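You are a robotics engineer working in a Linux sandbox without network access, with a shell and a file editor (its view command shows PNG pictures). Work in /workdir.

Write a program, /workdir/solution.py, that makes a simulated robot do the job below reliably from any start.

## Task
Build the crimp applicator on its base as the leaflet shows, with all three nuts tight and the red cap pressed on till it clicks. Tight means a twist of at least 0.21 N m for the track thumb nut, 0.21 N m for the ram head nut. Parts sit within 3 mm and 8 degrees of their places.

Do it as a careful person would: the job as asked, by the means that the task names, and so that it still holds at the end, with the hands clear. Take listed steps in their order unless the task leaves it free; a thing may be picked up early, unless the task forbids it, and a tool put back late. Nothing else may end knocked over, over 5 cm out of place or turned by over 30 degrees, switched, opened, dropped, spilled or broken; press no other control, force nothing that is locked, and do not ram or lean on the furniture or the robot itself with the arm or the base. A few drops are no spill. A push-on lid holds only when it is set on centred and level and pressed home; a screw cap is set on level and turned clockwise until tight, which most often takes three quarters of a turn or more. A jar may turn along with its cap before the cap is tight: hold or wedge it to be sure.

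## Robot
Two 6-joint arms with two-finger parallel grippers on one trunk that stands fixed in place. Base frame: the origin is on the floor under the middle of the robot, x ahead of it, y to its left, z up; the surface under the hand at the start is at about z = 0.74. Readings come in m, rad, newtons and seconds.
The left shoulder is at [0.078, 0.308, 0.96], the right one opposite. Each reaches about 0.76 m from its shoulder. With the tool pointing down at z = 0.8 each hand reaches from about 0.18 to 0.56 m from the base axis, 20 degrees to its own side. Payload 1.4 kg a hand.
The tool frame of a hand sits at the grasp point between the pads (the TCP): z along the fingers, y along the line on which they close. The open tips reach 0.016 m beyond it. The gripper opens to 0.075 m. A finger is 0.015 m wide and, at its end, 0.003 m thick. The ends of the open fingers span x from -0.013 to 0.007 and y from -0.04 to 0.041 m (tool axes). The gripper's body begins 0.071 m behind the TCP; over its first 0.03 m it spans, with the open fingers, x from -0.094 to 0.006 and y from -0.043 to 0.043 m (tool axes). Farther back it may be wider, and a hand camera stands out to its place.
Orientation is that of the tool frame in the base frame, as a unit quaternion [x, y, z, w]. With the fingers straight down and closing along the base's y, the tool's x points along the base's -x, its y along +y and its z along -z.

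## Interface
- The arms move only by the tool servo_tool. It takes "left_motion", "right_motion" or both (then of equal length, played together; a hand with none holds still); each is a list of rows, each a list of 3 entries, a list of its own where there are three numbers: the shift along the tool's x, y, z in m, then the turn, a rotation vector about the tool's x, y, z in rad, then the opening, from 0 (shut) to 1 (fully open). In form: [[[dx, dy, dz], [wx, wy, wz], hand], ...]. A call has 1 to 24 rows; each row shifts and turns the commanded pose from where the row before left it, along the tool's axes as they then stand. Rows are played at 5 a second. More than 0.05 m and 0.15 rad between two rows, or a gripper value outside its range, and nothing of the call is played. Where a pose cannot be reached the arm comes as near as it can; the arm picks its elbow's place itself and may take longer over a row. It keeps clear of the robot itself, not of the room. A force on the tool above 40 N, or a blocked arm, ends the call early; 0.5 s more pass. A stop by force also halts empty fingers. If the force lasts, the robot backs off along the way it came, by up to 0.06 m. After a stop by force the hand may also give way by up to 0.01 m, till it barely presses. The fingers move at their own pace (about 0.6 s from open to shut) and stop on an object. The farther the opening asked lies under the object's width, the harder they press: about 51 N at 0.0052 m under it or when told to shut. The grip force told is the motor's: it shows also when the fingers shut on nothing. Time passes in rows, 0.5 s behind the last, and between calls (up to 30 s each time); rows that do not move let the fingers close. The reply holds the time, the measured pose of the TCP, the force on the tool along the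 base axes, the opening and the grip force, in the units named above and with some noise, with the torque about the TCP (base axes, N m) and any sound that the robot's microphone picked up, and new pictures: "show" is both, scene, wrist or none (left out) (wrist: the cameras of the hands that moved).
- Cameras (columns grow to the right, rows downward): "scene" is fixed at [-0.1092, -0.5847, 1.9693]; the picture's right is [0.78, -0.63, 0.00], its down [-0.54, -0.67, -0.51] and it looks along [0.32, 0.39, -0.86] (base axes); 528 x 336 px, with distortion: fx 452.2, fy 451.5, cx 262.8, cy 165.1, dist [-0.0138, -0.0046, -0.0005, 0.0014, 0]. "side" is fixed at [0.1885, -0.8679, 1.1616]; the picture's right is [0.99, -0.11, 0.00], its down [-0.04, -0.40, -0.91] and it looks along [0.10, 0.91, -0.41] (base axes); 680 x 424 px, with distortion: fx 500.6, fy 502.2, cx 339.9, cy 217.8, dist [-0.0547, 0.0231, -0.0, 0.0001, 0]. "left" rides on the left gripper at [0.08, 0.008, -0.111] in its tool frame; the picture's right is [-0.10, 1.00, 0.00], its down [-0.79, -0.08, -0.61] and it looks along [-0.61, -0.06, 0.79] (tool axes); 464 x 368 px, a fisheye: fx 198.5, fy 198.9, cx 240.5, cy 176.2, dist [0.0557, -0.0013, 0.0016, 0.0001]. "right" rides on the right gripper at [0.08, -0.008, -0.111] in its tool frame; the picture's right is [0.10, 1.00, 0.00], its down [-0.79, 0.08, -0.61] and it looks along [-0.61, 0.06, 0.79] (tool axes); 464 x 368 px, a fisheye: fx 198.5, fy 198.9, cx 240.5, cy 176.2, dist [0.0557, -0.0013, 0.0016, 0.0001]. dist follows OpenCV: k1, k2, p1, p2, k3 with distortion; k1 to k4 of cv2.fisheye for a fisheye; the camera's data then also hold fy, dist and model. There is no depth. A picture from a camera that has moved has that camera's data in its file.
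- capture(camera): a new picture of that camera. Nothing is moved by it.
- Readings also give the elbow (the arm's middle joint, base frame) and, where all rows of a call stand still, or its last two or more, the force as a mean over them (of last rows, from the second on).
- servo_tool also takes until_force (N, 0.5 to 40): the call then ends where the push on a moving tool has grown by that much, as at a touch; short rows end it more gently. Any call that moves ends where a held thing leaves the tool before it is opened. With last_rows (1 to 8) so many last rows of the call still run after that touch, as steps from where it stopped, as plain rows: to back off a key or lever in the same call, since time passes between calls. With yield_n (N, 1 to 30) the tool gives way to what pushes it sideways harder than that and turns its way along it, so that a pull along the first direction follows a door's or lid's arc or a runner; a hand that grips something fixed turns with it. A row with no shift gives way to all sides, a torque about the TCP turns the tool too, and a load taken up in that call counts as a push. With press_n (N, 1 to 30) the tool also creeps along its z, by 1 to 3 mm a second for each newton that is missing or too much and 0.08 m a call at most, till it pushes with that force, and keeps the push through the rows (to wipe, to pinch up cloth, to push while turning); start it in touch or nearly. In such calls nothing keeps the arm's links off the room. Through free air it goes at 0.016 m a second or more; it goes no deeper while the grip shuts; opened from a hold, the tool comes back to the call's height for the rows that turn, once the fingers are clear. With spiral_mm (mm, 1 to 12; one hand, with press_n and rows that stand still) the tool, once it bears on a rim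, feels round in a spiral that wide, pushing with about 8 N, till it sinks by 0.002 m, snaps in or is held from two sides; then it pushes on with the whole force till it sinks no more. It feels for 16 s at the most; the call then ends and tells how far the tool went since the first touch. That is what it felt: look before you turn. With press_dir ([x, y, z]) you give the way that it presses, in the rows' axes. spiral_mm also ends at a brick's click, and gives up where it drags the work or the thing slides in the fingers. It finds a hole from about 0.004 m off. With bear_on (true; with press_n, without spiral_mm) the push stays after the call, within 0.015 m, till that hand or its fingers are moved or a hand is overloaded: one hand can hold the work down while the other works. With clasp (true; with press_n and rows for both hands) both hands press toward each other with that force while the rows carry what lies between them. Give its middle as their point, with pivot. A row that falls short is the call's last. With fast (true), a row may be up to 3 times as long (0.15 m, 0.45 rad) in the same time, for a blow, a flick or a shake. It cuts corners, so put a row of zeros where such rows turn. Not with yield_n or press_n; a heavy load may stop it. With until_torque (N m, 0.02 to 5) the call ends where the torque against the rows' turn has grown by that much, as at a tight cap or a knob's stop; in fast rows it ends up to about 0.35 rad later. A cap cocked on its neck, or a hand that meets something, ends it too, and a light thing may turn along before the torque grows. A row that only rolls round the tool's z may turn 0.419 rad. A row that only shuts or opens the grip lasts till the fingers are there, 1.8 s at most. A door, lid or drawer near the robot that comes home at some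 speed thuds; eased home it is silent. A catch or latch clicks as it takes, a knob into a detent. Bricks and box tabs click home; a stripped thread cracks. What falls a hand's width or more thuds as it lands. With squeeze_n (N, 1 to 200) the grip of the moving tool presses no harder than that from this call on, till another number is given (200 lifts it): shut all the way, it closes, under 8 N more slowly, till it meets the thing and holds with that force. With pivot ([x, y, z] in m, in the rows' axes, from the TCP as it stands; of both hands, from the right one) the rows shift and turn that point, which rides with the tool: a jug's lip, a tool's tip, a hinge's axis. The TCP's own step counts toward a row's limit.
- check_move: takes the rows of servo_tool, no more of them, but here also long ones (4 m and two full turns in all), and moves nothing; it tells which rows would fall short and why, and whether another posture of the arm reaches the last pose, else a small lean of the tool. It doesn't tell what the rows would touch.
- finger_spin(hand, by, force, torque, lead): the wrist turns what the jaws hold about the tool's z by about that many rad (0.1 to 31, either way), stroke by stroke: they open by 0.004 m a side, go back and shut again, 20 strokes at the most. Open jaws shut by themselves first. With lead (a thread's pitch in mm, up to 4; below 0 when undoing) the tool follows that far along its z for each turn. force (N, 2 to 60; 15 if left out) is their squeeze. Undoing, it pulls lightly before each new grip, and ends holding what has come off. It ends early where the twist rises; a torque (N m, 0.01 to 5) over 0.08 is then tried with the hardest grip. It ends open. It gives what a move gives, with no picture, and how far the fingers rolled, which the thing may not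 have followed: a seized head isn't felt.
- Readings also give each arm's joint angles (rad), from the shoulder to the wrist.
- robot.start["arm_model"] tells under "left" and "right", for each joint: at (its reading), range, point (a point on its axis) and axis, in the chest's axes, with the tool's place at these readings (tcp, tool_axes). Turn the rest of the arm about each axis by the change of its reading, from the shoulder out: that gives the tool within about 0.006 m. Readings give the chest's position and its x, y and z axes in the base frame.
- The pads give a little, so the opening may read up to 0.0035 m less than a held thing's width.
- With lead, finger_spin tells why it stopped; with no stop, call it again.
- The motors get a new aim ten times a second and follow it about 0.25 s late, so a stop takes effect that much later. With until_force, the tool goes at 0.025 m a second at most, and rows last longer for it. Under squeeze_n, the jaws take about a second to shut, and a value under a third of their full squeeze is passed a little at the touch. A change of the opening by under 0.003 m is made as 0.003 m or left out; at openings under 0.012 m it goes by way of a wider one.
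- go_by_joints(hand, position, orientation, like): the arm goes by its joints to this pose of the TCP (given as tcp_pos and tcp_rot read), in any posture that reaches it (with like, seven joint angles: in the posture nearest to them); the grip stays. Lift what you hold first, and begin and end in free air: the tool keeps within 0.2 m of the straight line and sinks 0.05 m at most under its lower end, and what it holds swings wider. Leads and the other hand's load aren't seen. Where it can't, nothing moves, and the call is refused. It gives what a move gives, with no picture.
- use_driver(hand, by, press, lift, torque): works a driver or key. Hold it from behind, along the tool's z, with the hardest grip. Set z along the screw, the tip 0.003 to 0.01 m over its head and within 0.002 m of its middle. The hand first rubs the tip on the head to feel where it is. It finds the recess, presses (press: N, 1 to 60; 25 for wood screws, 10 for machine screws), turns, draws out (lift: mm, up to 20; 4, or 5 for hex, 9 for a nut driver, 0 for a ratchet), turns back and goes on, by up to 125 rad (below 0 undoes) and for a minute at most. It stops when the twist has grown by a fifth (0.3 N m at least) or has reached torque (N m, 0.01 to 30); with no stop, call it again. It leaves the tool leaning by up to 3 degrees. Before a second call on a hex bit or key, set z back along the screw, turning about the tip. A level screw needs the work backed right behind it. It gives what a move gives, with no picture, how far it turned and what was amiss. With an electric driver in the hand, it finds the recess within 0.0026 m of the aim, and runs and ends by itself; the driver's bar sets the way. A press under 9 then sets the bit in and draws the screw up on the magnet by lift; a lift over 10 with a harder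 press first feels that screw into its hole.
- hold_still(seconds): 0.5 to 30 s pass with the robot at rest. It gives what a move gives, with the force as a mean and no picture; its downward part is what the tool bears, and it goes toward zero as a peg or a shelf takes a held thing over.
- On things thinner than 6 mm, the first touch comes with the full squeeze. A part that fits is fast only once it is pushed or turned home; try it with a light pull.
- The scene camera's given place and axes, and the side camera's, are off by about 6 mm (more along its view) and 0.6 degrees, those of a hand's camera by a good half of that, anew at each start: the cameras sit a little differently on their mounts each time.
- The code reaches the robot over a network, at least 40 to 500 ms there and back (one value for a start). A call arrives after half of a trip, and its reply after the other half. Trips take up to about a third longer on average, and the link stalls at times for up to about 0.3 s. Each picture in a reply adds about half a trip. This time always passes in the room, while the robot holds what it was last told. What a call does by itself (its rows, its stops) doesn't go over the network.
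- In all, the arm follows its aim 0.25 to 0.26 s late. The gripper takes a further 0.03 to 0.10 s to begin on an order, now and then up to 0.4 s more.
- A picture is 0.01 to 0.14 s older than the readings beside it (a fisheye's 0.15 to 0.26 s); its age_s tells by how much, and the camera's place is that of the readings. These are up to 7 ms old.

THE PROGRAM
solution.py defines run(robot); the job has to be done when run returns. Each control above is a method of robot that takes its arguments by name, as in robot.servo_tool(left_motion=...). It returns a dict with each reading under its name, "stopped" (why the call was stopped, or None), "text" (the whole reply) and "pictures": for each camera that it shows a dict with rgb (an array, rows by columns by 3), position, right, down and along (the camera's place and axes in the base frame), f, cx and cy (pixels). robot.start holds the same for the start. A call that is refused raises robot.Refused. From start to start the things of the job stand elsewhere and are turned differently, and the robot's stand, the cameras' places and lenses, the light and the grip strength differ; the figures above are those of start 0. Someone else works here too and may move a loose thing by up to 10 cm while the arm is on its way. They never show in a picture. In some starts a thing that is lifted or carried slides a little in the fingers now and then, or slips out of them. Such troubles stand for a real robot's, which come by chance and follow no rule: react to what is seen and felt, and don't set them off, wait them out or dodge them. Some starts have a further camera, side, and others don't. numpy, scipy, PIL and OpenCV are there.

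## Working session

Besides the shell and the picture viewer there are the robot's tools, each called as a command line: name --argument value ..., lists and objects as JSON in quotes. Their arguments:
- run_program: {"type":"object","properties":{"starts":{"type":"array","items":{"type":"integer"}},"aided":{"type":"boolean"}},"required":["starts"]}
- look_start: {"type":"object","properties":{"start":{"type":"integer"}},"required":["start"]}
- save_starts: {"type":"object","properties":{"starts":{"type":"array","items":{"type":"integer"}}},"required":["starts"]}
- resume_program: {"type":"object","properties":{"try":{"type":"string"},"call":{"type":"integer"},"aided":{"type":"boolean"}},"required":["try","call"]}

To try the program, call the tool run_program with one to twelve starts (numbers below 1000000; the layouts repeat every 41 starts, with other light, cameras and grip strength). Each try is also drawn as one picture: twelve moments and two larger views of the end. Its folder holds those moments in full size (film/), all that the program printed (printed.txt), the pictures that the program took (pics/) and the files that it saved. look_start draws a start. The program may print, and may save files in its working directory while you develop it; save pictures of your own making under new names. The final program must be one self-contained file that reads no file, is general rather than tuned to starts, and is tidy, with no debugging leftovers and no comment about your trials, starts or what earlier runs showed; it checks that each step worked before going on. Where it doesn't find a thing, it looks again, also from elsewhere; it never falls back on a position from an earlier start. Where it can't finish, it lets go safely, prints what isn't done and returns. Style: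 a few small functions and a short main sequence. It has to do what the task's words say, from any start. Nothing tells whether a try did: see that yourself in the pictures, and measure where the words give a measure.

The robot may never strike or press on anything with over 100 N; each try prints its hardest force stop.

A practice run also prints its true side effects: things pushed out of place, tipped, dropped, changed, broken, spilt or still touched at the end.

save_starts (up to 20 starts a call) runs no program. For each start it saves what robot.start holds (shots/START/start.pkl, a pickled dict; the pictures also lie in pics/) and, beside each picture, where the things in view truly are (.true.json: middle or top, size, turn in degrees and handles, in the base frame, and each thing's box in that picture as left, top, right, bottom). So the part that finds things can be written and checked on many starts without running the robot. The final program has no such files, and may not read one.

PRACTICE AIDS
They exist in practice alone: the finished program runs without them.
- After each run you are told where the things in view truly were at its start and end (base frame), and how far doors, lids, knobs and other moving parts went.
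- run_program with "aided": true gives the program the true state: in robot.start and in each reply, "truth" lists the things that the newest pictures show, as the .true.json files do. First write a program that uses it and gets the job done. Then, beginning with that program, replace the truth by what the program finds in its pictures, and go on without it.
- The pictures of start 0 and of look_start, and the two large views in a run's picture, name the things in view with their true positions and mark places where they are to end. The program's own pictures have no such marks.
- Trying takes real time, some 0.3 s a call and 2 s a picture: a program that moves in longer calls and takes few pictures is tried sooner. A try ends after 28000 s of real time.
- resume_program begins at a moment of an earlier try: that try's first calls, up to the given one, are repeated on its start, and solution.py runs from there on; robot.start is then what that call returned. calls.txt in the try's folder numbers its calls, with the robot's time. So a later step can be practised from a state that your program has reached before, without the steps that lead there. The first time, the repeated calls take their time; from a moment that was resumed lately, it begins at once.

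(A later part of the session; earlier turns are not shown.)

```bash
cd /workdir; ls; ls src dev; wc -l src/*.py; cat build.py; cat src/a_geometry.py
```

```text
build.py
dev
pics
runs
shots
solution.py
src
start0
up.py
v
dev:
__pycache__
ba0.py
cam0.py
common3.py
core.py
devtools.py
fing.py
kin0.py
lib0.py
parfit.py
pf1.py
pf2.py
pf3.py
pf4.py
pf5.py
pv.py
sh.py
t1.py
t2.py
t3.py
t4.py
t5.py
t6.py
t7.py
t8.py
trk.py
x1.py
x2.py
x3.py
x4.py
x5.py
x6.py
x7.py

src:
a_geometry.py
b_models.py
c_hand.py
d_vision.py
e_arm.py
f_calibrate.py
g_bench.py
i_planning.py
j_looking.py
  241 src/a_geometry.py
  152 src/b_models.py
   98 src/c_hand.py
  157 src/d_vision.py
  205 src/e_arm.py
  159 src/f_calibrate.py
   42 src/g_bench.py
   62 src/i_planning.py
   47 src/j_looking.py
 1163 total
import sys,glob
parts=sorted(glob.glob('/workdir/src/[a-y]_*.py'))
text=''.join(open(p).read() for p in parts)
main=sys.argv[1] if len(sys.argv)>1 else None
dev=open('/workdir/dev/devtools.py').read()
open('/workdir/dev/core.py','w').write(text+dev)
if main: open('/workdir/solution.py','w').write(text+dev+open(main).read())
"""Builds the crimp applicator with two soft arms that see through their hand cameras."""
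import copy
import itertools
from dataclasses import dataclass, field
from functools import cached_property, lru_cache

import cv2
import numpy as np
from scipy.optimize import least_squares
from scipy.sparse.csgraph import dijkstra
from scipy.spatial import ConvexHull
from scipy.spatial.transform import Rotation

MM = 1e-3
DEG = np.pi / 180
UP = np.array([0.0, 0.0, 1.0])
TABLE_Z = 0.74


class Trouble(Exception):
    """A step did not work out; it may be tried again."""


# ---------------------------------------------------------------- poses (4 x 4 matrices, or arrays of them)

def pose(position=(0, 0, 0), rotation=np.eye(3)):
    position, rotation = np.asarray(position, float), np.asarray(rotation, float)
    matrix = np.tile(np.eye(4), np.broadcast_shapes(position.shape[:-1], rotation.shape[:-2]) + (1, 1))
    matrix[..., :3, :3], matrix[..., :3, 3] = rotation, position
    return matrix


def shift(x=0.0, y=0.0, z=0.0):
    return pose(np.stack(np.broadcast_arrays(x, y, z), -1))


def turn(axis, angle):
    angle = np.asarray(angle, float)
    i, j = {"x": (1, 2), "y": (2, 0), "z": (0, 1)}[axis]
    matrix = np.tile(np.eye(4), angle.shape + (1, 1))
    matrix[..., i, i] = matrix[..., j, j] = np.cos(angle)
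    matrix[..., j, i], matrix[..., i, j] = np.sin(angle), -np.sin(angle)
    return matrix


def products(*sets):
    """All products of one pose from each set."""
    result = np.eye(4)[None]
    for poses in sets:
        result = (result[:, None] @ np.reshape(poses, (1, -1, 4, 4))).reshape(-1, 4, 4)
    return result


def inverse(matrix):
    return np.linalg.inv(matrix)


def carry(matrix, points):
    origin = matrix[..., None, :3, 3] if matrix.ndim > 2 else matrix[:3, 3]
    return points @ np.swapaxes(matrix[..., :3, :3], -1, -2) + origin


def nudged(matrix, step):
    """The pose after a shift and a turn about its own origin, both along the outer axes."""
    step = np.asarray(step, float)
    return pose(matrix[..., :3, 3] + step[..., :3], Rotation.from_rotvec(step[..., 3:]).as_matrix() @ matrix[..., :3, :3])


def gap(to, start):
    """The step that nudges one pose to another."""
    twist = Rotation.from_matrix(to[..., :3, :3] @ np.swapaxes(start[..., :3, :3], -1, -2)).as_rotvec()
    return np.concatenate([to[..., :3, 3] - start[..., :3, 3], twist], -1)


def raised(matrix, height):
    return shift(z=height) @ matrix


def norm(vectors):
    return np.linalg.norm(vectors, axis=-1)


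def unit(vectors):
    return vectors / (norm(vectors)[..., None] + 1e-12)


def angle_between(a, b):
    return np.arccos(np.clip(np.sum(unit(a) * unit(b), -1), -1, 1))


def heading(matrix):
    return np.arctan2(matrix[1, 0], matrix[0, 0])


def spread(millimetres, degrees):
    """Standard deviations of a pose."""
    return np.r_[np.broadcast_to(millimetres, 3) * MM, np.broadcast_to(degrees, 3) * DEG]


# ---------------------------------------------------------------- shapes (given in mm)

class Shape:
    """A rigid thing as convex solids, with points along the edges that a camera can see."""
    SPACING = 2.0 * MM
    FACES = 14

    def __init__(self):
        self.planes = np.zeros((0, self.FACES, 4))
        self.corners, self.rods, self.colours, self.creases = [], [], [], []
        self.points, self.tangents = np.zeros((0, 3)), np.zeros((0, 3))

    def add_edge(self, points, tangents):
        self.points = np.vstack([self.points, points])
        self.tangents = np.vstack([self.tangents, unit(tangents)])
        return self

    def line(self, *corners):
        corners = np.array(corners, float) * MM
        for a, b in zip(corners, corners[1:]):
            steps = norm(b - a) / self.SPACING
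            count = max(1, round(min(steps, 2 * np.sqrt(steps) + 3)))
            along = (np.arange(count)[:, None] + 0.75) / (count + 0.5)
            self.add_edge(a + along * (b - a), np.tile(b - a, (count, 1)))
        return self

    def circle(self, x, y, radius, z):
        angles = np.linspace(0, 2 * np.pi, max(10, round(2 * np.pi * radius * MM / self.SPACING)), endpoint=False)
        cos, sin = np.cos(angles), np.sin(angles)
        points = np.c_[x + radius * cos, y + radius * sin, np.full(len(cos), z)] * MM
        return self.add_edge(points, np.c_[-sin, cos, 0 * cos])

    def slot(self, x, y, size_x, size_y, z):
        signs = ((-1, -1), (1, -1), (1, 1), (-1, 1), (-1, -1))
        return self.line(*[(x + a * size_x / 2, y + b * size_y / 2, z) for a, b in signs])

    def solid(self, corners, colour=None, edges=True):
        corners = np.array(corners, float)
        hull = ConvexHull(corners)
        planes = hull.equations[np.unique(hull.equations.round(3) + 0.0, axis=0, return_index=True)[1]]
        padded = np.tile([0, 0, 0, -1.0], (self.FACES, 1))
        padded[:len(planes)] = planes * [1, 1, 1, MM]
        self.planes = np.concatenate([self.planes, padded[None]])
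        self.corners.append(corners * MM)
        self.colours.append(colour)
        for face, others in enumerate(hull.neighbors):
            for other in others[others > face]:
                if hull.equations[face, :3] @ hull.equations[other, :3] < 0.98:
                    ends = corners[np.intersect1d(hull.simplices[face], hull.simplices[other])]
                    self.creases.append(ends * MM)
                    if edges:
                        self.line(*ends)
        return self

    def box(self, xs, ys, zs, colour=None, edges=True):
        return self.solid(list(itertools.product(xs, ys, zs)), colour, edges)

    def rod(self, x, y, radius, zs, colour=None, bore=0):
        angles = np.arange(12) * np.pi / 6
        self.solid([(x + radius * np.cos(a), y + radius * np.sin(a), z) for a in angles for z in zs], colour, False)
        self.rods.append(np.array([x, y, radius, *zs]) * MM)
        for z in zs:
            self.circle(x, y, radius, z)
            if bore:
                self.circle(x, y, bore, z)
        return self

    @cached_property
    def vertices(self):
        return np.vstack(self.corners)

    @cached_property
    def bounds(self):
        return np.array([self.vertices.min(0), self.vertices.max(0)])

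    @cached_property
    def probes(self):
        """Points all along the solids' edges, for telling whether two things touch."""
        points = np.vstack([np.linspace(a, b, 2 + int(norm(b - a) / (5 * MM))) for a, b in self.creases])
        return points[np.unique(np.round(points / (2 * MM)), axis=0, return_index=True)[1]]

    def outline(self, eye):
        """Edge points and tangents, with the flanks of the round solids as seen from the eye."""
        points, tangents = [self.points], [self.tangents]
        for x, y, radius, low, high in self.rods:
            offset = eye[:2] - (x, y)
            if norm(offset) > 1.5 * radius:
                count = max(2, round((high - low) / self.SPACING))
                heights = low + (np.arange(count) + 0.5) * (high - low) / count
                for side in (-1, 1):
                    angle = np.arctan2(offset[1], offset[0]) + side * np.arccos(radius / norm(offset))
                    flank = (x + radius * np.cos(angle), y + radius * np.sin(angle))
                    points.append(np.c_[np.tile(flank, (count, 1)), heights])
                    tangents.append(np.tile(UP, (count, 1)))
        return np.vstack(points), np.vstack(tangents)


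def placed_planes(things):
    """The faces of all solids of the given (shape, pose) pairs in the room."""
    return np.concatenate([shape.planes @ inverse(at) for shape, at in things] + [np.zeros((0, Shape.FACES, 4))])


def ray_entries(eye, points, planes, slack=0.0):
    """For each solid and each ray from the eye to a point: the share of the way at which it enters, or inf."""
    start = (planes[..., :3] @ eye + planes[..., 3] + slack).astype(np.float32)[..., None]
    rate = planes[..., :3].astype(np.float32) @ (points - eye).astype(np.float32).T
    with np.errstate(divide="ignore", invalid="ignore"):
        share = -start / rate
    enter = np.where(rate < 0, share, 0).max(1)
    leave = np.where(rate >= 0, share, np.inf).min(1)
    return np.where(enter < leave, enter, np.inf)


def hidden(eye, points, planes, slack=0.25 * MM):
    return (ray_entries(eye, points, planes, slack) < 1).any(0)


def nearest_solid(shape, relative, points, limit):
    """For each relative pose: how near the points come to the shape's solids, up to the limit."""
    placed = carry(relative.astype(np.float32), points.astype(np.float32))
    rows, columns = np.nonzero(((placed > shape.bounds[0] - limit) & (placed < shape.bounds[1] + limit)).all(-1))
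    placed, result = placed[rows, columns], np.full(len(relative), limit)
    for planes, corners in zip(shape.planes, shape.corners):
        near = ((placed > corners.min(0) - limit) & (placed < corners.max(0) + limit)).all(-1)
        np.minimum.at(result, rows[near], (placed[near] @ planes[:, :3].T + planes[:, 3]).max(-1))
    return result


def clearance(shape, poses, things, limit=15 * MM):
    """For each pose of the shape: how far it stays from the things, up to the limit; negative where it cuts in."""
    result = np.full(len(poses), limit)
    for other, at in things:
        relative = inverse(at) @ poses
        corners = carry(relative, shape.vertices)
        near = ((corners.max(1) > other.bounds[0] - limit) & (corners.min(1) < other.bounds[1] + limit)).all(-1)
        near &= result > -3 * MM
        if near.any():
            distance = nearest_solid(other, relative[near], shape.probes, limit)
            if len(other.probes) < 3000:
                distance = np.minimum(distance, nearest_solid(shape, inverse(relative[near]), other.probes, limit))
            result[near] = np.minimum(result[near], distance)
    return result
```

```bash
cd /workdir; cat src/b_models.py; cat src/c_hand.py
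```

```text
# ---------------------------------------------------------------- the things of the job (mm)

STUDS = ((-15, 80), (-15, 20))
PIVOT, STOP_PIN, TOWER = (36, 70), (36, 14), (32, -50)
PLATE_TOP, STUD_TOP, PIVOT_TOP, TOWER_TOP, BLOCK_TOP, CHANNEL_TOP = 17.8, 69.2, 50, 76, 30, 44


def base_shape():
    base = Shape().box((-60, 60), (-105, 105), (0, PLATE_TOP))
    base.box((10, 56), (-76, -24), (PLATE_TOP, TOWER_TOP)).slot(*TOWER, 20.8, 20.8, TOWER_TOP)
    base.box((-37, 10), (-68, -32), (PLATE_TOP, BLOCK_TOP))
    for x in (-3, -25):
        base.slot(x, -50, 9.1, 19, BLOCK_TOP)
    for side in (-1, 1):
        outer, inner, floor = (-50 + side * y for y in (42, 30.2, 36.6))
        for xs, ys in (((-54.85, -41.15), (outer, floor)), ((-54.85, -50.6), (inner, floor)), ((-45.4, -41.15), (inner, floor))):
            base.box(xs, ys, (PLATE_TOP, CHANNEL_TOP), edges=False)
        rim = [(-54.85, outer), (-54.85, inner), (-50.6, inner), (-50.6, floor),
               (-45.4, floor), (-45.4, inner), (-41.15, inner), (-41.15, outer)]
        for z in (PLATE_TOP, CHANNEL_TOP):
            base.line(*[(x, y, z) for x, y in rim + rim[:1]])
        for x, y in rim[:2] + rim[6:]:
            base.line((x, y, PLATE_TOP), (x, y, CHANNEL_TOP))
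    for stud in STUDS:
        base.rod(*stud, 3.9, (PLATE_TOP, STUD_TOP))
    base.rod(*PIVOT, 2.8, (PLATE_TOP, PIVOT_TOP))
    return base.rod(*STOP_PIN, 7, (PLATE_TOP, 30)).rod(*STOP_PIN, 2.4, (30, 44))


BASE = base_shape()
TABLE = Shape().box((-2000, 2000), (-2000, 2000), (-50, 0), edges=False)
LEAFLET = Shape().solid([(x, y, z) for y in (-250, 270) for x, z in ((170, 0), (350, 270), (350, 0))], edges=False)
TRUNK = Shape().box((-80, 172), (-440, 440), (820, 870)).rod(60, 300, 62, (870, 1020)).rod(60, -300, 62, (870, 1020))
BOARD_TOP = 8
# The boards have their origins in their middles; these are their usual places beside the base.
LEFT_BOARD, LEFT_PLACE = Shape().box((-135, 135), (-130, 130), (0, BOARD_TOP)), shift(-0.05, 0.28)
RIGHT_BOARD, RIGHT_PLACE = Shape().box((-135, 135), (-132.5, 132.5), (0, BOARD_TOP)), shift(-0.05, -0.2825)
HOLDERS = (Shape().box((55, 101), (64.5, 110.5), (8, 44), "blue").box((80, 104), (-107.5, 32.5), (8, 42), "blue")
           .box((8, 32), (-101.5, 26.5), (8, 18), "blue").box((-48, -28), (-106.5, -18.5), (8, 24), "blue"))

ROUND, HALVES = turn("z", np.arange(24) * 15 * DEG), turn("z", [0, np.pi])
UPRIGHT, OVER, ON_SIDE, ON_FACE = np.eye(4), turn("y", np.pi), turn("x", np.pi / 2), turn("y", np.pi / 2)


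@dataclass(eq=False)
class Kind:
    """A sort of part: z is up when it sits in its place, and 0 at its underside."""
    name: str
    shape: Shape
    alike: np.ndarray  # the poses in which it looks and works as it does unturned
    rests: tuple       # the ways in which it lies still on a table
    pinches: tuple     # where fingers take it: point, closing axis, width

    @property
    def is_round(self):
        return len(self.alike) >= len(ROUND)


def either_way_up(alike, height):
    return products(alike, [UPRIGHT, shift(z=height * MM) @ OVER])


def ring(name, radius, height, colour, rests=(UPRIGHT,)):
    shape = Shape().rod(0, 0, radius, (0.5, height - 0.5), colour, 4.2)
    return Kind(name, shape, either_way_up(ROUND, height), rests, [((0, 0, height / 2), "y", 2 * radius)])


def dial(name, radius, colour):
    shape = Shape().rod(0, 0, radius, (0.9, 9.2), colour, 4.1)
    return Kind(name, shape, ROUND, (UPRIGHT,), [((0, 0, 5), "y", 2 * radius)])


def nut(name, height, colour, bores):
    shape = Shape().rod(0, 0, 8.5, (0.4, 6.2), colour).rod(0, 0, 14, (6.2, height), colour)
    for z in bores:
        shape.circle(0, 0, 4.2, z)
    return Kind(name, shape, ROUND, (UPRIGHT, OVER, ON_FACE), [((0, 0, 10.5), "y", 28)])


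def bar(name, xs, ys, height, colour, holes, alike):
    shape = Shape().box(xs, ys, (0.15, height - 0.15), colour)
    for (y, radius), z in itertools.product(holes, (0.15, height - 0.15)):
        shape.circle(0, y, radius, z)
    pinches = [((sum(xs) / 2, sum(ys) / 2 + y, height / 2), "x", xs[1] - xs[0]) for y in (0, -12, 12)]
    return Kind(name, shape, alike, (UPRIGHT,), pinches)


def anvil(name, colour):
    profile = ((-9, 0.9), (9, 0.9), (-9, 20.7), (9, 20.7), (-1.6, 25.8), (1.6, 25.8))
    shape = Shape().solid([(x, y, z) for x in (-4, 4) for y, z in profile], colour)
    return Kind(name, shape, HALVES, (UPRIGHT, ON_FACE, ON_SIDE), [((0, 0, 19), "x", 8), ((0, 0, 17), "y", 18)])


def crimper(name, colour):
    shape = Shape().box((-4.9, 4.9), (-12.9, 12.9), (44.2, 57.8), colour).box((-3.1, 3.1), (-8, 8), (0.5, 44.2), colour)
    return Kind(name, shape, HALVES, (ON_FACE,), [((0, 0, 51), "x", 10), ((0, 0, 51), "y", 26)])


def ram():
    shape = Shape().box((-10, 10), (-10, 10), (1.5, 58), "silver").box((-66, 12), (-13.9, 13.9), (58.2, 67.8), "silver")
    shape.rod(0, 0, 3.7, (67.8, 99), "silver")
    for x, z in itertools.product((-35, -57), (58.2, 67.8)):
        shape.slot(x, 0, 7, 17, z)
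    pinches = [((0, 0, 63), "y", 28), ((-12, 0, 63), "y", 28), ((0, 0, 80), "x", 7.5), ((0, 0, 36), "x", 20)]
    return Kind("ram", shape, UPRIGHT[None], (turn("x", 94 * DEG), turn("x", -94 * DEG)), pinches)


def guard():
    shape = Shape().box((-2.5, 2.5), (-35.9, 35.9), (58.2, 69.9), "gold").box((-2.1, 2.1), (-35.8, 35.8), (0, 58.2))
    return Kind("guard", shape, HALVES, (ON_FACE,), [((0, y, 63), "x", 5) for y in (0, -12, 12)])


BUSH, WASHER = ring("pivot bush", 12.3, 12, "gold", (UPRIGHT, ON_FACE)), ring("drag washer", 10.9, 8, "orange", (UPRIGHT, ON_FACE))
SPACER = ring("track spacer", 9.9, 16, "silver", (UPRIGHT, ON_FACE))
WIRE_ANVIL, INSULATION_ANVIL = anvil("wire anvil", "gold"), anvil("insulation anvil", "silver")
WIRE_CRIMPER, INSULATION_CRIMPER = crimper("wire crimper", "gold"), crimper("insulation crimper", "silver")
WIRE_DIAL, INSULATION_DIAL = dial("wire dial", 20.85, "black"), dial("insulation dial", 16.4, "orange")
THUMB_NUT, HEAD_NUT = nut("thumb nut", 14.7, "black", (0.4, 14.7)), nut("head nut", 15.4, "silver", (0.4,))
LEVER = bar("feed lever", (-10, 10), (-38.2, 40.2), 10, "orange", ((28.2, 4.4), (-28.2, 3.36)), either_way_up(UPRIGHT, 10))
TRACK = bar("feed track", (-20, 22), (-72, 50.3), 10, "silver", ((30, 4.3), (-30, 4.3)), UPRIGHT[None])
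GUIDE = bar("strip guide", (-12, 12), (-46, 46), 8, "black", ((30, 4.4), (-30, 4.4)), either_way_up(HALVES, 8))
CAP = Kind("red cap", Shape().rod(0, 0, 8.9, (0.3, 12.8), "red"), ROUND, (UPRIGHT, ON_FACE), [((0, 0, 7), "y", 18)])
RAM, GUARD = ram(), guard()


@dataclass(eq=False)
class Step:
    """A line of the leaflet: the part, its place on the base, and its underside's height on meeting pin or slot."""
    kind: Kind
    place: tuple
    entry: float

    @property
    def seat(self):
        return shift(*np.array(self.place) * MM)


def on_studs(kind, height):
    return [Step(kind, (*stud, height), STUD_TOP) for stud in STUDS]


STEPS = [Step(BUSH, (*PIVOT, 18), PIVOT_TOP),
         Step(WIRE_ANVIL, (-3, -50, 18), BLOCK_TOP), Step(INSULATION_ANVIL, (-25, -50, 18), BLOCK_TOP),
         Step(LEVER, (36, 42, 30), PIVOT_TOP), *on_studs(SPACER, 18),
         Step(CAP, (*PIVOT, 40), PIVOT_TOP), Step(TRACK, (-15, 50, 34), STUD_TOP),
         Step(GUIDE, (-15, 50, 44), STUD_TOP), *on_studs(WASHER, 52), *on_studs(THUMB_NUT, 60),
         Step(RAM, (*TOWER, 18), TOWER_TOP),
         Step(WIRE_CRIMPER, (-3, -50, 42), 86), Step(INSULATION_CRIMPER, (-25, -50, 42), 86),
         Step(WIRE_DIAL, (*TOWER, 86), 118), Step(INSULATION_DIAL, (*TOWER, 96), 118),
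         Step(GUARD, (-48, -50, 18), CHANNEL_TOP), Step(HEAD_NUT, (*TOWER, 106), 118)]


# ---------------------------------------------------------------- the robot's build

OPENING = 0.075
FINGER_TIP = 15.5 * MM
# Cross sections of a finger: z, x of its far and near edge, y of its inner and outer face.
FINGER = np.array([(15.5, -3.0, 5.7, -0.6, 3.05), (-12, -28.8, 6.2, 0.9, 7.6),
                   (-38, -55, 6.7, 2.3, 17.9), (-52.7, -95, 6.9, 3.1, 23.7), (-63.4, -95, 7.1, 3.7, 24.2)])
UPPER_ARM, FOREARM, WRIST, ELBOW_BEND, SHOULDER_OFFSET = 0.264, 0.2522, 0.074, 0.2402, 0.02
WRIST_TO_TCP = shift(0.044, 0, 0.1663)
JOINT_LOW = np.array([-1.6, -1.0, 0.42, -1.48, -1.48, -2.0])
JOINT_HIGH = np.array([1.6, 1.9, 2.9, 1.48, 1.48, 2.0])
FINGERS_DOWN = turn("y", np.pi)


@lru_cache(None)
def hand_shape(millimetres_open):
    hand = Shape()
    for side in (1, -1):
        sections = [[(x, side * (millimetres_open / 2 + y), z) for x in (far, near) for y in (inner, outer)]
                    for z, far, near, inner, outer in FINGER]
        for lower, upper in zip(sections, sections[1:]):
            hand.solid(lower + upper, edges=False)
            hand.line(lower[3], upper[3])
        hand.line(sections[0][2], sections[3][2]).line(sections[0][0], sections[1][0], sections[2][0])
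    half = max(46, millimetres_open / 2 + 24)
    hand.box((-97, 9), (-half, half), (-73, -60), edges=False).box((-100, 8), (-46, 46), (-92, -73), edges=False)
    hand.box((-106, -10), (-38, 38), (-215, -92), edges=False)
    return hand


@lru_cache(None)
def hand_with_camera(millimetres_open):
    hand = Shape()
    for corners in hand_shape(millimetres_open).corners:
        hand.solid(corners / MM, edges=False)
    return hand.box((-10, 75), (-14, 14), (-126, -110), edges=False).box((70, 103), (-22, 22), (-136, -101), edges=False)


# The room round a hand that the other arm keeps out of.
HAND_ZONE = (Shape().box((-156, 58), (-96, 96), (-300, -20), edges=False).box((58, 140), (-60, 60), (-175, -65), edges=False)
             .box((-65, 35), (-65, 65), (-20, 45), edges=False))
LINK_ZONE = Shape().box((-90, 90), (-85, 85), (-60, 320), edges=False)


def shoulder(sign):
    return np.array([0.06, -0.3 * sign, 0.96])


def forward(sign, joints):
    """The hand's pose for the joint angles: swing, shoulder, elbow, wrist pitch, wrist yaw, roll."""
    swing, lift, elbow, pitch, yaw, roll = np.moveaxis(joints, -1, 0)
    slopes = np.stack([lift, lift + elbow - ELBOW_BEND, lift + elbow + pitch], -1)
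    lengths = (UPPER_ARM, FOREARM, WRIST)
    wrist = shift(SHOULDER_OFFSET + np.sin(slopes) @ lengths, 0, np.cos(slopes) @ lengths)
    return (pose(shoulder(sign)) @ turn("z", swing) @ wrist @ turn("y", slopes[..., 2])
            @ turn("x", yaw) @ turn("z", roll) @ WRIST_TO_TCP)


def links(sign, joints):
    """The poses of the upper arm and the forearm, with z along them."""
    upper = pose(shoulder(sign)) @ turn("z", joints[0]) @ shift(SHOULDER_OFFSET) @ turn("y", joints[1])
    return upper, upper @ shift(z=UPPER_ARM) @ turn("y", joints[2] - ELBOW_BEND)


def backward(sign, hands):
    """The joint angles for the hand's pose; NaN where it is out of reach."""
    wrist = hands @ inverse(WRIST_TO_TCP)
    x, y, z = np.moveaxis(wrist[..., :3, 3] - shoulder(sign), -1, 0)
    swing = np.arctan2(y, x)
    axes = turn("z", -swing) @ wrist
    slope = np.arctan2(axes[..., 0, 2], axes[..., 2, 2]) % (2 * np.pi)
    out, up = np.hypot(x, y) - SHOULDER_OFFSET - WRIST * np.sin(slope), z - WRIST * np.cos(slope)
    with np.errstate(invalid="ignore"):
        bend = np.arccos((out ** 2 + up ** 2 - UPPER_ARM ** 2 - FOREARM ** 2) / (2 * UPPER_ARM * FOREARM))
    lift = np.arctan2(out, up) - np.arctan2(FOREARM * np.sin(bend), UPPER_ARM + FOREARM * np.cos(bend))
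    return np.stack([swing, lift, bend + ELBOW_BEND, slope - lift - bend - ELBOW_BEND,
                     np.arcsin(np.clip(-axes[..., 1, 2], -1, 1)), np.arctan2(axes[..., 1, 0], axes[..., 1, 1])], -1)


def joint_room(joints):
    """How far the joints are from their ends, in rad; negative where the posture can't be had."""
    return np.nan_to_num(np.minimum(joints - JOINT_LOW, JOINT_HIGH - joints).min(-1), nan=-1)


def jacobian(sign, joints):
    return gap(forward(sign, joints + 1e-6 * np.eye(6)), forward(sign, joints)).T / 1e-6


def weight_levers(sign, joints):
    """Roughly the torques that the arm's own weight puts on its joints, in N m."""
    _, lift, elbow, pitch, yaw, _ = np.moveaxis(joints, -1, 0)
    slope = lift + elbow + pitch
    on_wrist = (0.65 + 0.6 * np.cos(yaw)) * np.sin(slope)
    on_elbow = on_wrist + 5.0 * np.sin(lift + elbow - ELBOW_BEND)
    on_yaw = 0.6 * np.sin(yaw) * np.cos(slope)
    return np.stack([0 * lift, on_elbow + 8.2 * np.sin(lift), on_elbow, on_wrist, on_yaw, 0 * lift], -1)
```

```bash
cd /workdir; cat src/d_vision.py; cat src/e_arm.py
```

```text
# ---------------------------------------------------------------- pictures and edge fitting

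VIEW_ERROR = spread(0.3, 0.1)
PIXEL_ERROR = 0.6
FINE, MEDIUM, WIDE = (2, 2, 1.5, 1.5, 1.5), (4, 3, 3, 2, 2, 1.5, 1.5, 1.5), (7, 6, 5, 4, 3, 3, 2, 2, 1.5, 1.5, 1.5)


def sample(image, pixels):
    flat = pixels.astype(np.float32).reshape(len(pixels), -1, 2)
    return cv2.remap(image, flat, None, cv2.INTER_LINEAR).reshape(pixels.shape[:-1] + image.shape[2:])


def camera_pose(picture):
    u, _, v = np.linalg.svd(np.array([picture["right"], picture["down"], picture["along"]], float).T)
    return pose(picture["position"], u @ v)


class View:
    """A fisheye picture, the camera's pose, and the things that ride in front of it."""

    def __init__(self, picture, at, riders=()):
        self.image = cv2.GaussianBlur(picture["rgb"].astype(np.float32), (0, 0), 0.6)
        self.focal, self.centre = np.array([picture["f"], picture["fy"]]), np.array([picture["cx"], picture["cy"]])
        self.lens = np.r_[np.ravel(picture["dist"])[::-1], 1]
        self.at, self.riders = at, list(riders)

    @property
    def eye(self):
        return self.at[:3, 3]

    def moved(self, at, riders=()):
        view = copy.copy(self)
        view.at, view.riders = at, list(riders)
        return view

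    def project(self, points):
        local = (points - self.eye) @ self.at[:3, :3]
        radius = np.hypot(local[..., 0], local[..., 1]) + 1e-12
        angle = np.arctan2(radius, local[..., 2])
        return local[..., :2] * (angle * np.polyval(self.lens, angle ** 2) / radius)[..., None] * self.focal + self.centre

    def within(self, pixels, rim=4):
        size = np.array(self.image.shape[1::-1]) - 1
        return (norm(pixels - self.centre) < 1.1 * self.focal[0] - rim) & ((pixels > rim) & (pixels < size - rim)).all(-1)

    def visible(self, shape, at, others=()):
        """The shape's edge points and tangents that this view shows, in the shape's frame."""
        points, tangents = shape.outline(carry(inverse(at), self.eye))
        placed = carry(at, points)
        shown = self.within(self.project(placed))
        shown &= np.abs(np.sum(tangents @ at[:3, :3].T * unit(placed - self.eye), 1)) < 0.95
        shown[shown] = ~hidden(self.eye, placed[shown], placed_planes([(shape, at)]))
        others = [thing for thing in others if self.may_hide(thing, shape, at)]
        riders = [thing for thing in self.riders if thing[0] is not shape]
        for things, slack in ((others, 0.25 * MM), (riders, -0.4 * MM)):
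            shown[shown] = ~hidden(self.eye, placed[shown], placed_planes(things), slack)
        return points[shown], tangents[shown]

    def may_hide(self, thing, shape, at):
        rays = [carry(place, each.bounds.mean(0)) - self.eye for each, place in (thing, (shape, at))]
        radii = [norm(np.ptp(each.bounds, axis=0)) / 2 for each in (thing[0], shape)]
        return angle_between(*rays) < np.arcsin(np.minimum(radii / norm(np.array(rays)), 1)).sum()

    def edge_frames(self, points, tangents):
        pixels = self.project(points)
        along = unit(self.project(points + 1e-4 * tangents) - pixels)
        return pixels, along, np.c_[-along[:, 1], along[:, 0]]

    def match(self, points, tangents, reach):
        """For each edge point: its pixel, normal, the way to the picture's edge along it, and a weight."""
        pixels, along, normals = self.edge_frames(points, tangents)
        offsets = np.arange(-np.ceil(2 * reach) - 2, np.ceil(2 * reach) + 2.1) / 2
        grid = (pixels[:, None, None] + offsets[:, None, None] * normals[:, None, None]
                + np.array([-1.0, 0, 1])[:, None] * along[:, None, None])
        profile = sample(self.image, grid).mean(2)
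        slope, offsets = norm(profile[:, 2:] - profile[:, :-2]) / np.sqrt(3), offsets[1:-1]
        inner = slope[:, 1:-1]
        merit = ((inner >= slope[:, 2:]) & (inner > slope[:, :-2])) * np.minimum(inner, 12 + 0.2 * inner)
        merit = merit * np.exp(-0.5 * (offsets[1:-1] / (0.7 * reach)) ** 2)
        rows, best = np.arange(len(points)), merit.argmax(1) + 1
        before, peak, after = slope[rows, best - 1], slope[rows, best], slope[rows, best + 1]
        found = merit.max(1) > 0
        ways = found * (offsets[best] + 0.25 * (before - after) / np.minimum(before - 2 * peak + after, -1e-6))
        return pixels, normals, ways, found * peak ** 2 / (peak ** 2 + 36) / (1 + (ways / (0.25 * reach)) ** 2)

    def pull(self, points, tangents, origin, reach):
        """The normal equations for nudging edge points onto the picture's edges, and their weights."""
        pixels, normals, ways, weights = self.match(points, tangents, reach)
        moved = self.project(points + 1e-5 * np.eye(3)[:, None]) - pixels
        rates = np.sum(moved * normals, -1).T / 1e-5
        rates = np.c_[rates, np.cross(points - origin, rates)]
        weighted = rates.T * weights / PIXEL_ERROR ** 2
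        return weighted @ rates, weighted @ ways, weights

    @cached_property
    def gradient(self):
        grey = cv2.GaussianBlur(self.image, (0, 0), 1.0).mean(2)
        return np.dstack([cv2.Sobel(grey, -1, 1, 0), cv2.Sobel(grey, -1, 0, 1)]) / 8

    def slid(self, shape, at, radius, others=(), twists=(-2, 0, 2)):
        """The pose, slid and turned across the picture to where its edges agree best."""
        points, tangents = self.visible(shape, at, others)
        if len(points) < 10:
            return at
        points, tangents = points[::1 + len(points) // 250], tangents[::1 + len(points) // 250]
        centre = carry(at, points.mean(0))
        steps = np.stack(np.meshgrid(*[np.arange(-radius, radius + 1.0)] * 2), -1).reshape(-1, 2)
        rates = (self.project(centre + 1e-4 * np.eye(3)) - self.project(centre)).T / 1e-4
        choices = []
        for twist in twists:
            turned = nudged(pose(centre), np.r_[0, 0, 0, unit(centre - self.eye) * twist * DEG]) @ pose(-centre) @ at
            pixels, along, normals = self.edge_frames(carry(turned, points), tangents @ turned[:3, :3].T)
            slopes = sample(self.gradient, pixels[:, None] + steps)
            across, lengthwise = (np.abs(slopes @ way[:, :, None].astype(np.float32))[..., 0] for way in (normals, along))
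            scores = ((across - lengthwise) / (np.hypot(across, lengthwise) + 3)).mean(0)
            choices.append((scores.max(), pose(np.linalg.pinv(rates) @ steps[scores.argmax()]) @ turned))
        return max(choices, key=lambda choice: choice[0])[1]


@dataclass
class Fit:
    at: np.ndarray
    information: np.ndarray
    support: float
    count: int


def fit(shape, guess, views, doubt, others=(), reaches=MEDIUM, start=None, view_error=VIEW_ERROR):
    """The pose that puts the shape's edges on those of the pictures; each camera may be a little off."""
    prior = np.diag(doubt ** -2.0) if doubt.ndim == 1 else doubt
    at = guess if start is None else start
    seen_at, edges = [at] * len(views), [None] * len(views)
    for number, reach in enumerate(reaches):
        total, pull, parts, weights = np.zeros((6, 6)), prior @ gap(guess, at), {}, [np.zeros(0)]
        for i, view in enumerate(views):
            if number % 3 == 0:
                edges[i] = view.visible(shape, seen_at[i], others)
            points, tangents = edges[i]
            if len(points) > 3:
                stiffness, force, weight = view.pull(carry(seen_at[i], points), tangents @ seen_at[i][:3, :3].T,
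                                                     seen_at[i][:3, 3], reach)
                lever = np.eye(6)
                lever[:3, 3:] = np.cross(np.eye(3), at[:3, 3] - view.eye).T
                error = lever * view_error ** 2 @ lever.T
                give, apart = inverse(np.eye(6) + stiffness @ error), gap(seen_at[i], at)
                total += give @ stiffness
                pull += give @ (force + stiffness @ apart)
                parts[i] = error @ give, stiffness, force + stiffness @ apart
                weights.append(weight)
        step = np.linalg.solve(total + prior, pull)
        at = nudged(at, step)
        seen_at = [nudged(at, parts[i][0] @ (parts[i][2] - parts[i][1] @ step)) if i in parts else at
                   for i in range(len(views))]
    weights = np.concatenate(weights)
    return Fit(at, total, weights.sum() / max(len(weights), 1), len(weights))


# ---------------------------------------------------------------- one arm

FRICTION = np.array([0.17, 0.8, 0.33, 0.22, 0.25, 0.2]) * DEG
STIFFNESS = np.array([80.0, 80, 80, 20, 12, 10])
BACKLASH = 0.16 * DEG
PARKED = np.array([0, 0.1, 1.62, 1.42, 0, 0])
# Doubts about an arm's joint zeros, sag, backlash, stand and camera mount.
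TUNING_DOUBT = np.r_[spread(0, 3)[3:], spread(0, 3)[3:], np.array([0.01, 0.1, 0.15, 0.6, 0.6, 0.01]) * DEG,
                     np.array([0.2, 0.04, 0.04, 0.04, 0.04, 0.1]) * DEG, spread(3, 0.7), spread(3.5, 0.4)]


class Arm:
    def __init__(self, robot, side):
        self.robot, self.side, self.sign = robot, side, {"right": 1, "left": -1}[side]
        self.tuning, self.slack, self.droop = np.zeros(30), np.zeros(6), np.zeros(6)
        self.joints, self.grip, self.load = None, 1.0, None
        self.read(robot.start)
        self.aim = forward(self.sign, self.joints)
        self.told_mount = inverse(self.aim) @ camera_pose(robot.start["pictures"][side])
        self.sight = View(robot.start["pictures"][side], self.told_mount)

    def read(self, reply):
        """Takes in a reply; the joint angles are sharpened with the finer reading of the hand's pose."""
        self.reply = reply
        angles = np.array(reply[self.side + "_joint angles"])[[0, 1, 3, 4, 5, 6]] - [0, 0, 0, 0, np.pi / 2, 0]
        joints = angles * [self.sign, 1, 1, 1, self.sign, self.sign]
        told = pose(reply[self.side + "_tcp_pos"], Rotation.from_quat(reply[self.side + "_tcp_rot"]).as_matrix())
        noise = np.r_[spread(0.1, 0.07), np.full(6, 0.04 * DEG)]
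        rates = np.vstack([jacobian(self.sign, joints), np.eye(6)]) / noise[:, None]
        errors = np.r_[gap(told, forward(self.sign, joints)), np.zeros(6)] / noise
        self.pass_through(joints + np.linalg.lstsq(rates, errors, rcond=None)[0])
        self.width = reply[self.side + "_width"]

    def pass_through(self, joints):
        if self.joints is not None:
            self.slack = np.clip(self.slack + (joints - self.joints) / BACKLASH, -1, 1)
        self.joints = joints

    def errors(self, joints, slack, tuning):
        return tuning[:6] + tuning[6:12] * weight_levers(self.sign, joints) - tuning[12:18] * slack

    def stand(self, tuning):
        foot = pose(shoulder(self.sign))
        return nudged(foot, tuning[18:24]) @ inverse(foot)

    def hand_at(self, joints, slack=0.0, tuning=None):
        """Where the hand truly is when the motors read these angles."""
        tuning = self.tuning if tuning is None else tuning
        return self.stand(tuning) @ forward(self.sign, joints + self.errors(joints, slack, tuning))

    def joints_for(self, hands):
        true = backward(self.sign, inverse(self.stand(self.tuning)) @ hands)
        joints = true
        for _ in range(3):
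            joints = true - self.errors(joints, 0.0, self.tuning)
        return joints

    @property
    def hand(self):
        return self.hand_at(self.joints, self.slack)

    @property
    def mount(self):
        return nudged(self.told_mount, self.tuning[24:])

    def would_see(self, hands, points):
        """For each pose of the open hand and each point: whether the camera would have it in its picture."""
        local, sight = carry(inverse(hands), points).reshape(-1, 3), self.sight.moved(self.mount)
        shown = sight.within(sight.project(local), 12)
        shown[shown] = ~hidden(sight.eye, local[shown], hand_shape(75).planes, -3 * MM)
        return shown.reshape(len(hands), -1)

    def body(self):
        """The hand and what it holds, as things in the room."""
        things = [(hand_with_camera(round(self.width / MM)), self.hand)]
        return things + [(self.load.shape, self.hand @ self.load.in_hand)] if self.load else things

    def zones(self):
        return [(LINK_ZONE, at) for at in links(self.sign, self.joints)] + [(HAND_ZONE, self.hand)]

    def look(self):
        picture = self.robot.capture(camera=self.side)["pictures"][self.side]
        return self.view(picture)

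    def view(self, picture):
        riders = [(hand_shape(round(self.width / MM)), self.hand)]
        if self.load:
            riders.append((self.load.shape, self.hand @ self.load.in_hand))
        return View(picture, self.hand @ self.mount, riders)

    def send(self, aims, grip=None, rest=2, **options):
        """Plays the motor aims as rows. Returns whether all of them were played."""
        self.grip = self.grip if grip is None else float(np.clip(grip, 0, 1))
        poses = [self.aim]
        for target in list(forward(self.sign, np.reshape(aims, (-1, 6)))):
            last, step = poses[-1], gap(target, poses[-1])
            count = int(max(norm(step[:3]) / 0.048, norm(step[3:]) / 0.145)) + 1
            poses += [nudged(last, step * (i + 1) / count) for i in range(count)]
        poses += poses[-1:] * rest
        steps = gap(inverse(np.array(poses[:-1])) @ np.array(poses[1:]), np.eye(4))
        rows = [[step[:3].tolist(), step[3:].tolist(), self.grip] for step in steps]
        for first in range(0, len(rows), 24):
            reply = self.robot.servo_tool(**{self.side + "_motion": rows[first:first + 24]}, **options)
            if reply["stopped"] or "short" in reply["text"]:
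                note("stopped:", reply["stopped"], [line for line in reply["text"].split("\n") if "short" in line])
                self.read(reply)
                self.anchor()
                return False
        self.aim = poses[-1]
        self.reply = reply
        return True

    def anchor(self, aim=None):
        """Aims the motors at a pose near by, or at where the arm is, so that the commanded pose is known again."""
        self.aim = forward(self.sign, self.joints + self.droop) if aim is None else aim
        like = np.insert(self.joints * [self.sign, 1, 1, 1, self.sign, self.sign] + [0, 0, 0, 0, np.pi / 2, 0], 2, 0)
        self.read(self.robot.go_by_joints(hand=self.side, position=self.aim[:3, 3].tolist(), like=like.tolist(),
                                          orientation=Rotation.from_matrix(self.aim[:3, :3]).as_quat().tolist()))

    def follow(self, path, grip=None, rest=2, free=True, push=0.0):
        """Moves through the joint angles of the path, with the aims leading by the joints' friction."""
        aims, last, way = [], self.joints, np.zeros(6)
        for joints in path:
            moving = np.abs(joints - last) > 0.03 * DEG
            way, last = np.where(moving, np.sign(joints - last), way), np.where(moving, joints, last)
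            aims.append(joints + self.droop + way * FRICTION)
        if not self.send(np.array(aims) + push, grip, rest):
            raise Trouble(f"the {self.side} arm was stopped")
        for joints in path[:-1]:
            self.pass_through(joints)
        self.read(self.reply)
        if free:
            self.droop = np.clip(self.droop + 0.4 * (path[-1] - self.joints), -1.5 * DEG, 1.5 * DEG)

    def straight(self, start, goal, pace):
        """The joint angles along a straight line of the hand."""
        step = gap(goal, start)
        count = int(max(norm(step[:3]) / pace, norm(step[3:]) / 0.12)) + 1
        path = self.joints_for(nudged(start, np.arange(1, count + 1)[:, None] / count * step))
        if joint_room(path).min() < -0.04:
            raise Trouble(f"the {self.side} arm can't go straight there")
        return path

    def glide(self, goal, pace=10 * MM, **options):
        self.follow(self.straight(self.hand_at(self.joints), goal, pace), **options)

    def open_to(self, width, rest=3, **options):
        self.send([], width / OPENING, rest, **options)
        self.read(self.reply)

    def bulk(self, joints, things, width=None, limit=15 * MM):
        """How far the hand and its load stay from the things in these postures."""
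        hands = self.hand_at(joints)
        room = clearance(hand_with_camera(round((width or self.width) / MM)), hands, things, limit)
        if self.load:
            room = np.minimum(room, clearance(self.load.shape, hands @ self.load.in_hand, things, limit))
        return room

    def between(self, start, goal, pace):
        hands = forward(self.sign, np.linspace(start, goal, 9))
        steps = gap(hands[1:], hands[:-1])
        count = int(8 * max(norm(steps[:, :3]).max() / pace, norm(steps[:, 3:]).max() / 0.13)) + 1
        return np.linspace(start, goal, count + 1)[1:]

    def exits(self, joints):
        """Postures over this one: straight up if that is in reach, else by raising the shoulder."""
        heights = np.array([0.03, 0.06, 0.1, 0.14, 0.2])
        over = self.joints_for(raised(self.hand_at(joints), heights))
        lifted = np.clip(joints + heights[:, None] / 0.45 * [0, -1, 0, 1, 0, 0], JOINT_LOW, JOINT_HIGH)
        return np.where(joint_room(over)[:, None] > 0.02, over, lifted)

    def route(self, goal, things, width):
        """The shortest chain of postures that leads clear of the things."""
        hubs = [PARKED + [swing * self.sign, 0, 0, 0, 0, 0] for swing in (-0.5, 0, 0.45)]
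        stops = np.array([self.joints, goal, *self.exits(self.joints), *self.exits(goal), *hubs])
        places = self.hand_at(stops)[:, :3, 3]
        lengths = norm(places[:, None] - places) + 0.05 * norm(stops[:, None] - stops) + 0.01
        end_rooms, clear = self.bulk(stops[:2], things, width) - 1.5 * MM, set()
        while True:
            before, chain = dijkstra(lengths, indices=1, return_predecessors=True)[1], [0]
            if before[0] < 0:
                raise Trouble(f"the {self.side} arm finds no clear way")
            while chain[-1] != 1:
                chain.append(before[chain[-1]])
            for a, b in sorted(set(zip(chain, chain[1:])) - clear):
                leg = self.between(stops[a], stops[b], 12 * MM)
                from_ends = norm(self.hand_at(leg)[:, None, :3, 3] - places[:2])
                needed = np.minimum(14 * MM, (end_rooms + 0.15 * np.maximum(from_ends - 0.03, 0)).min(1))
                if (self.bulk(leg, things, width) < needed).any():
                    lengths[a, b] = lengths[b, a] = np.inf
                    break
                clear.add((a, b))
            else:
                return stops[chain]

    def travel(self, goal, things, width=None):
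        """Goes to the posture by a way that stays clear of the things."""
        if joint_room(goal) < -0.02:
            raise Trouble(f"the {self.side} arm can't reach there")
        stops, path = self.route(goal, things, max(self.width, width or 0)), []
        for a, b in zip(stops, stops[1:]):
            path += [*self.between(a, b, 0.03), b]
        self.follow(path, None if width is None else width / OPENING, rest=1)
```

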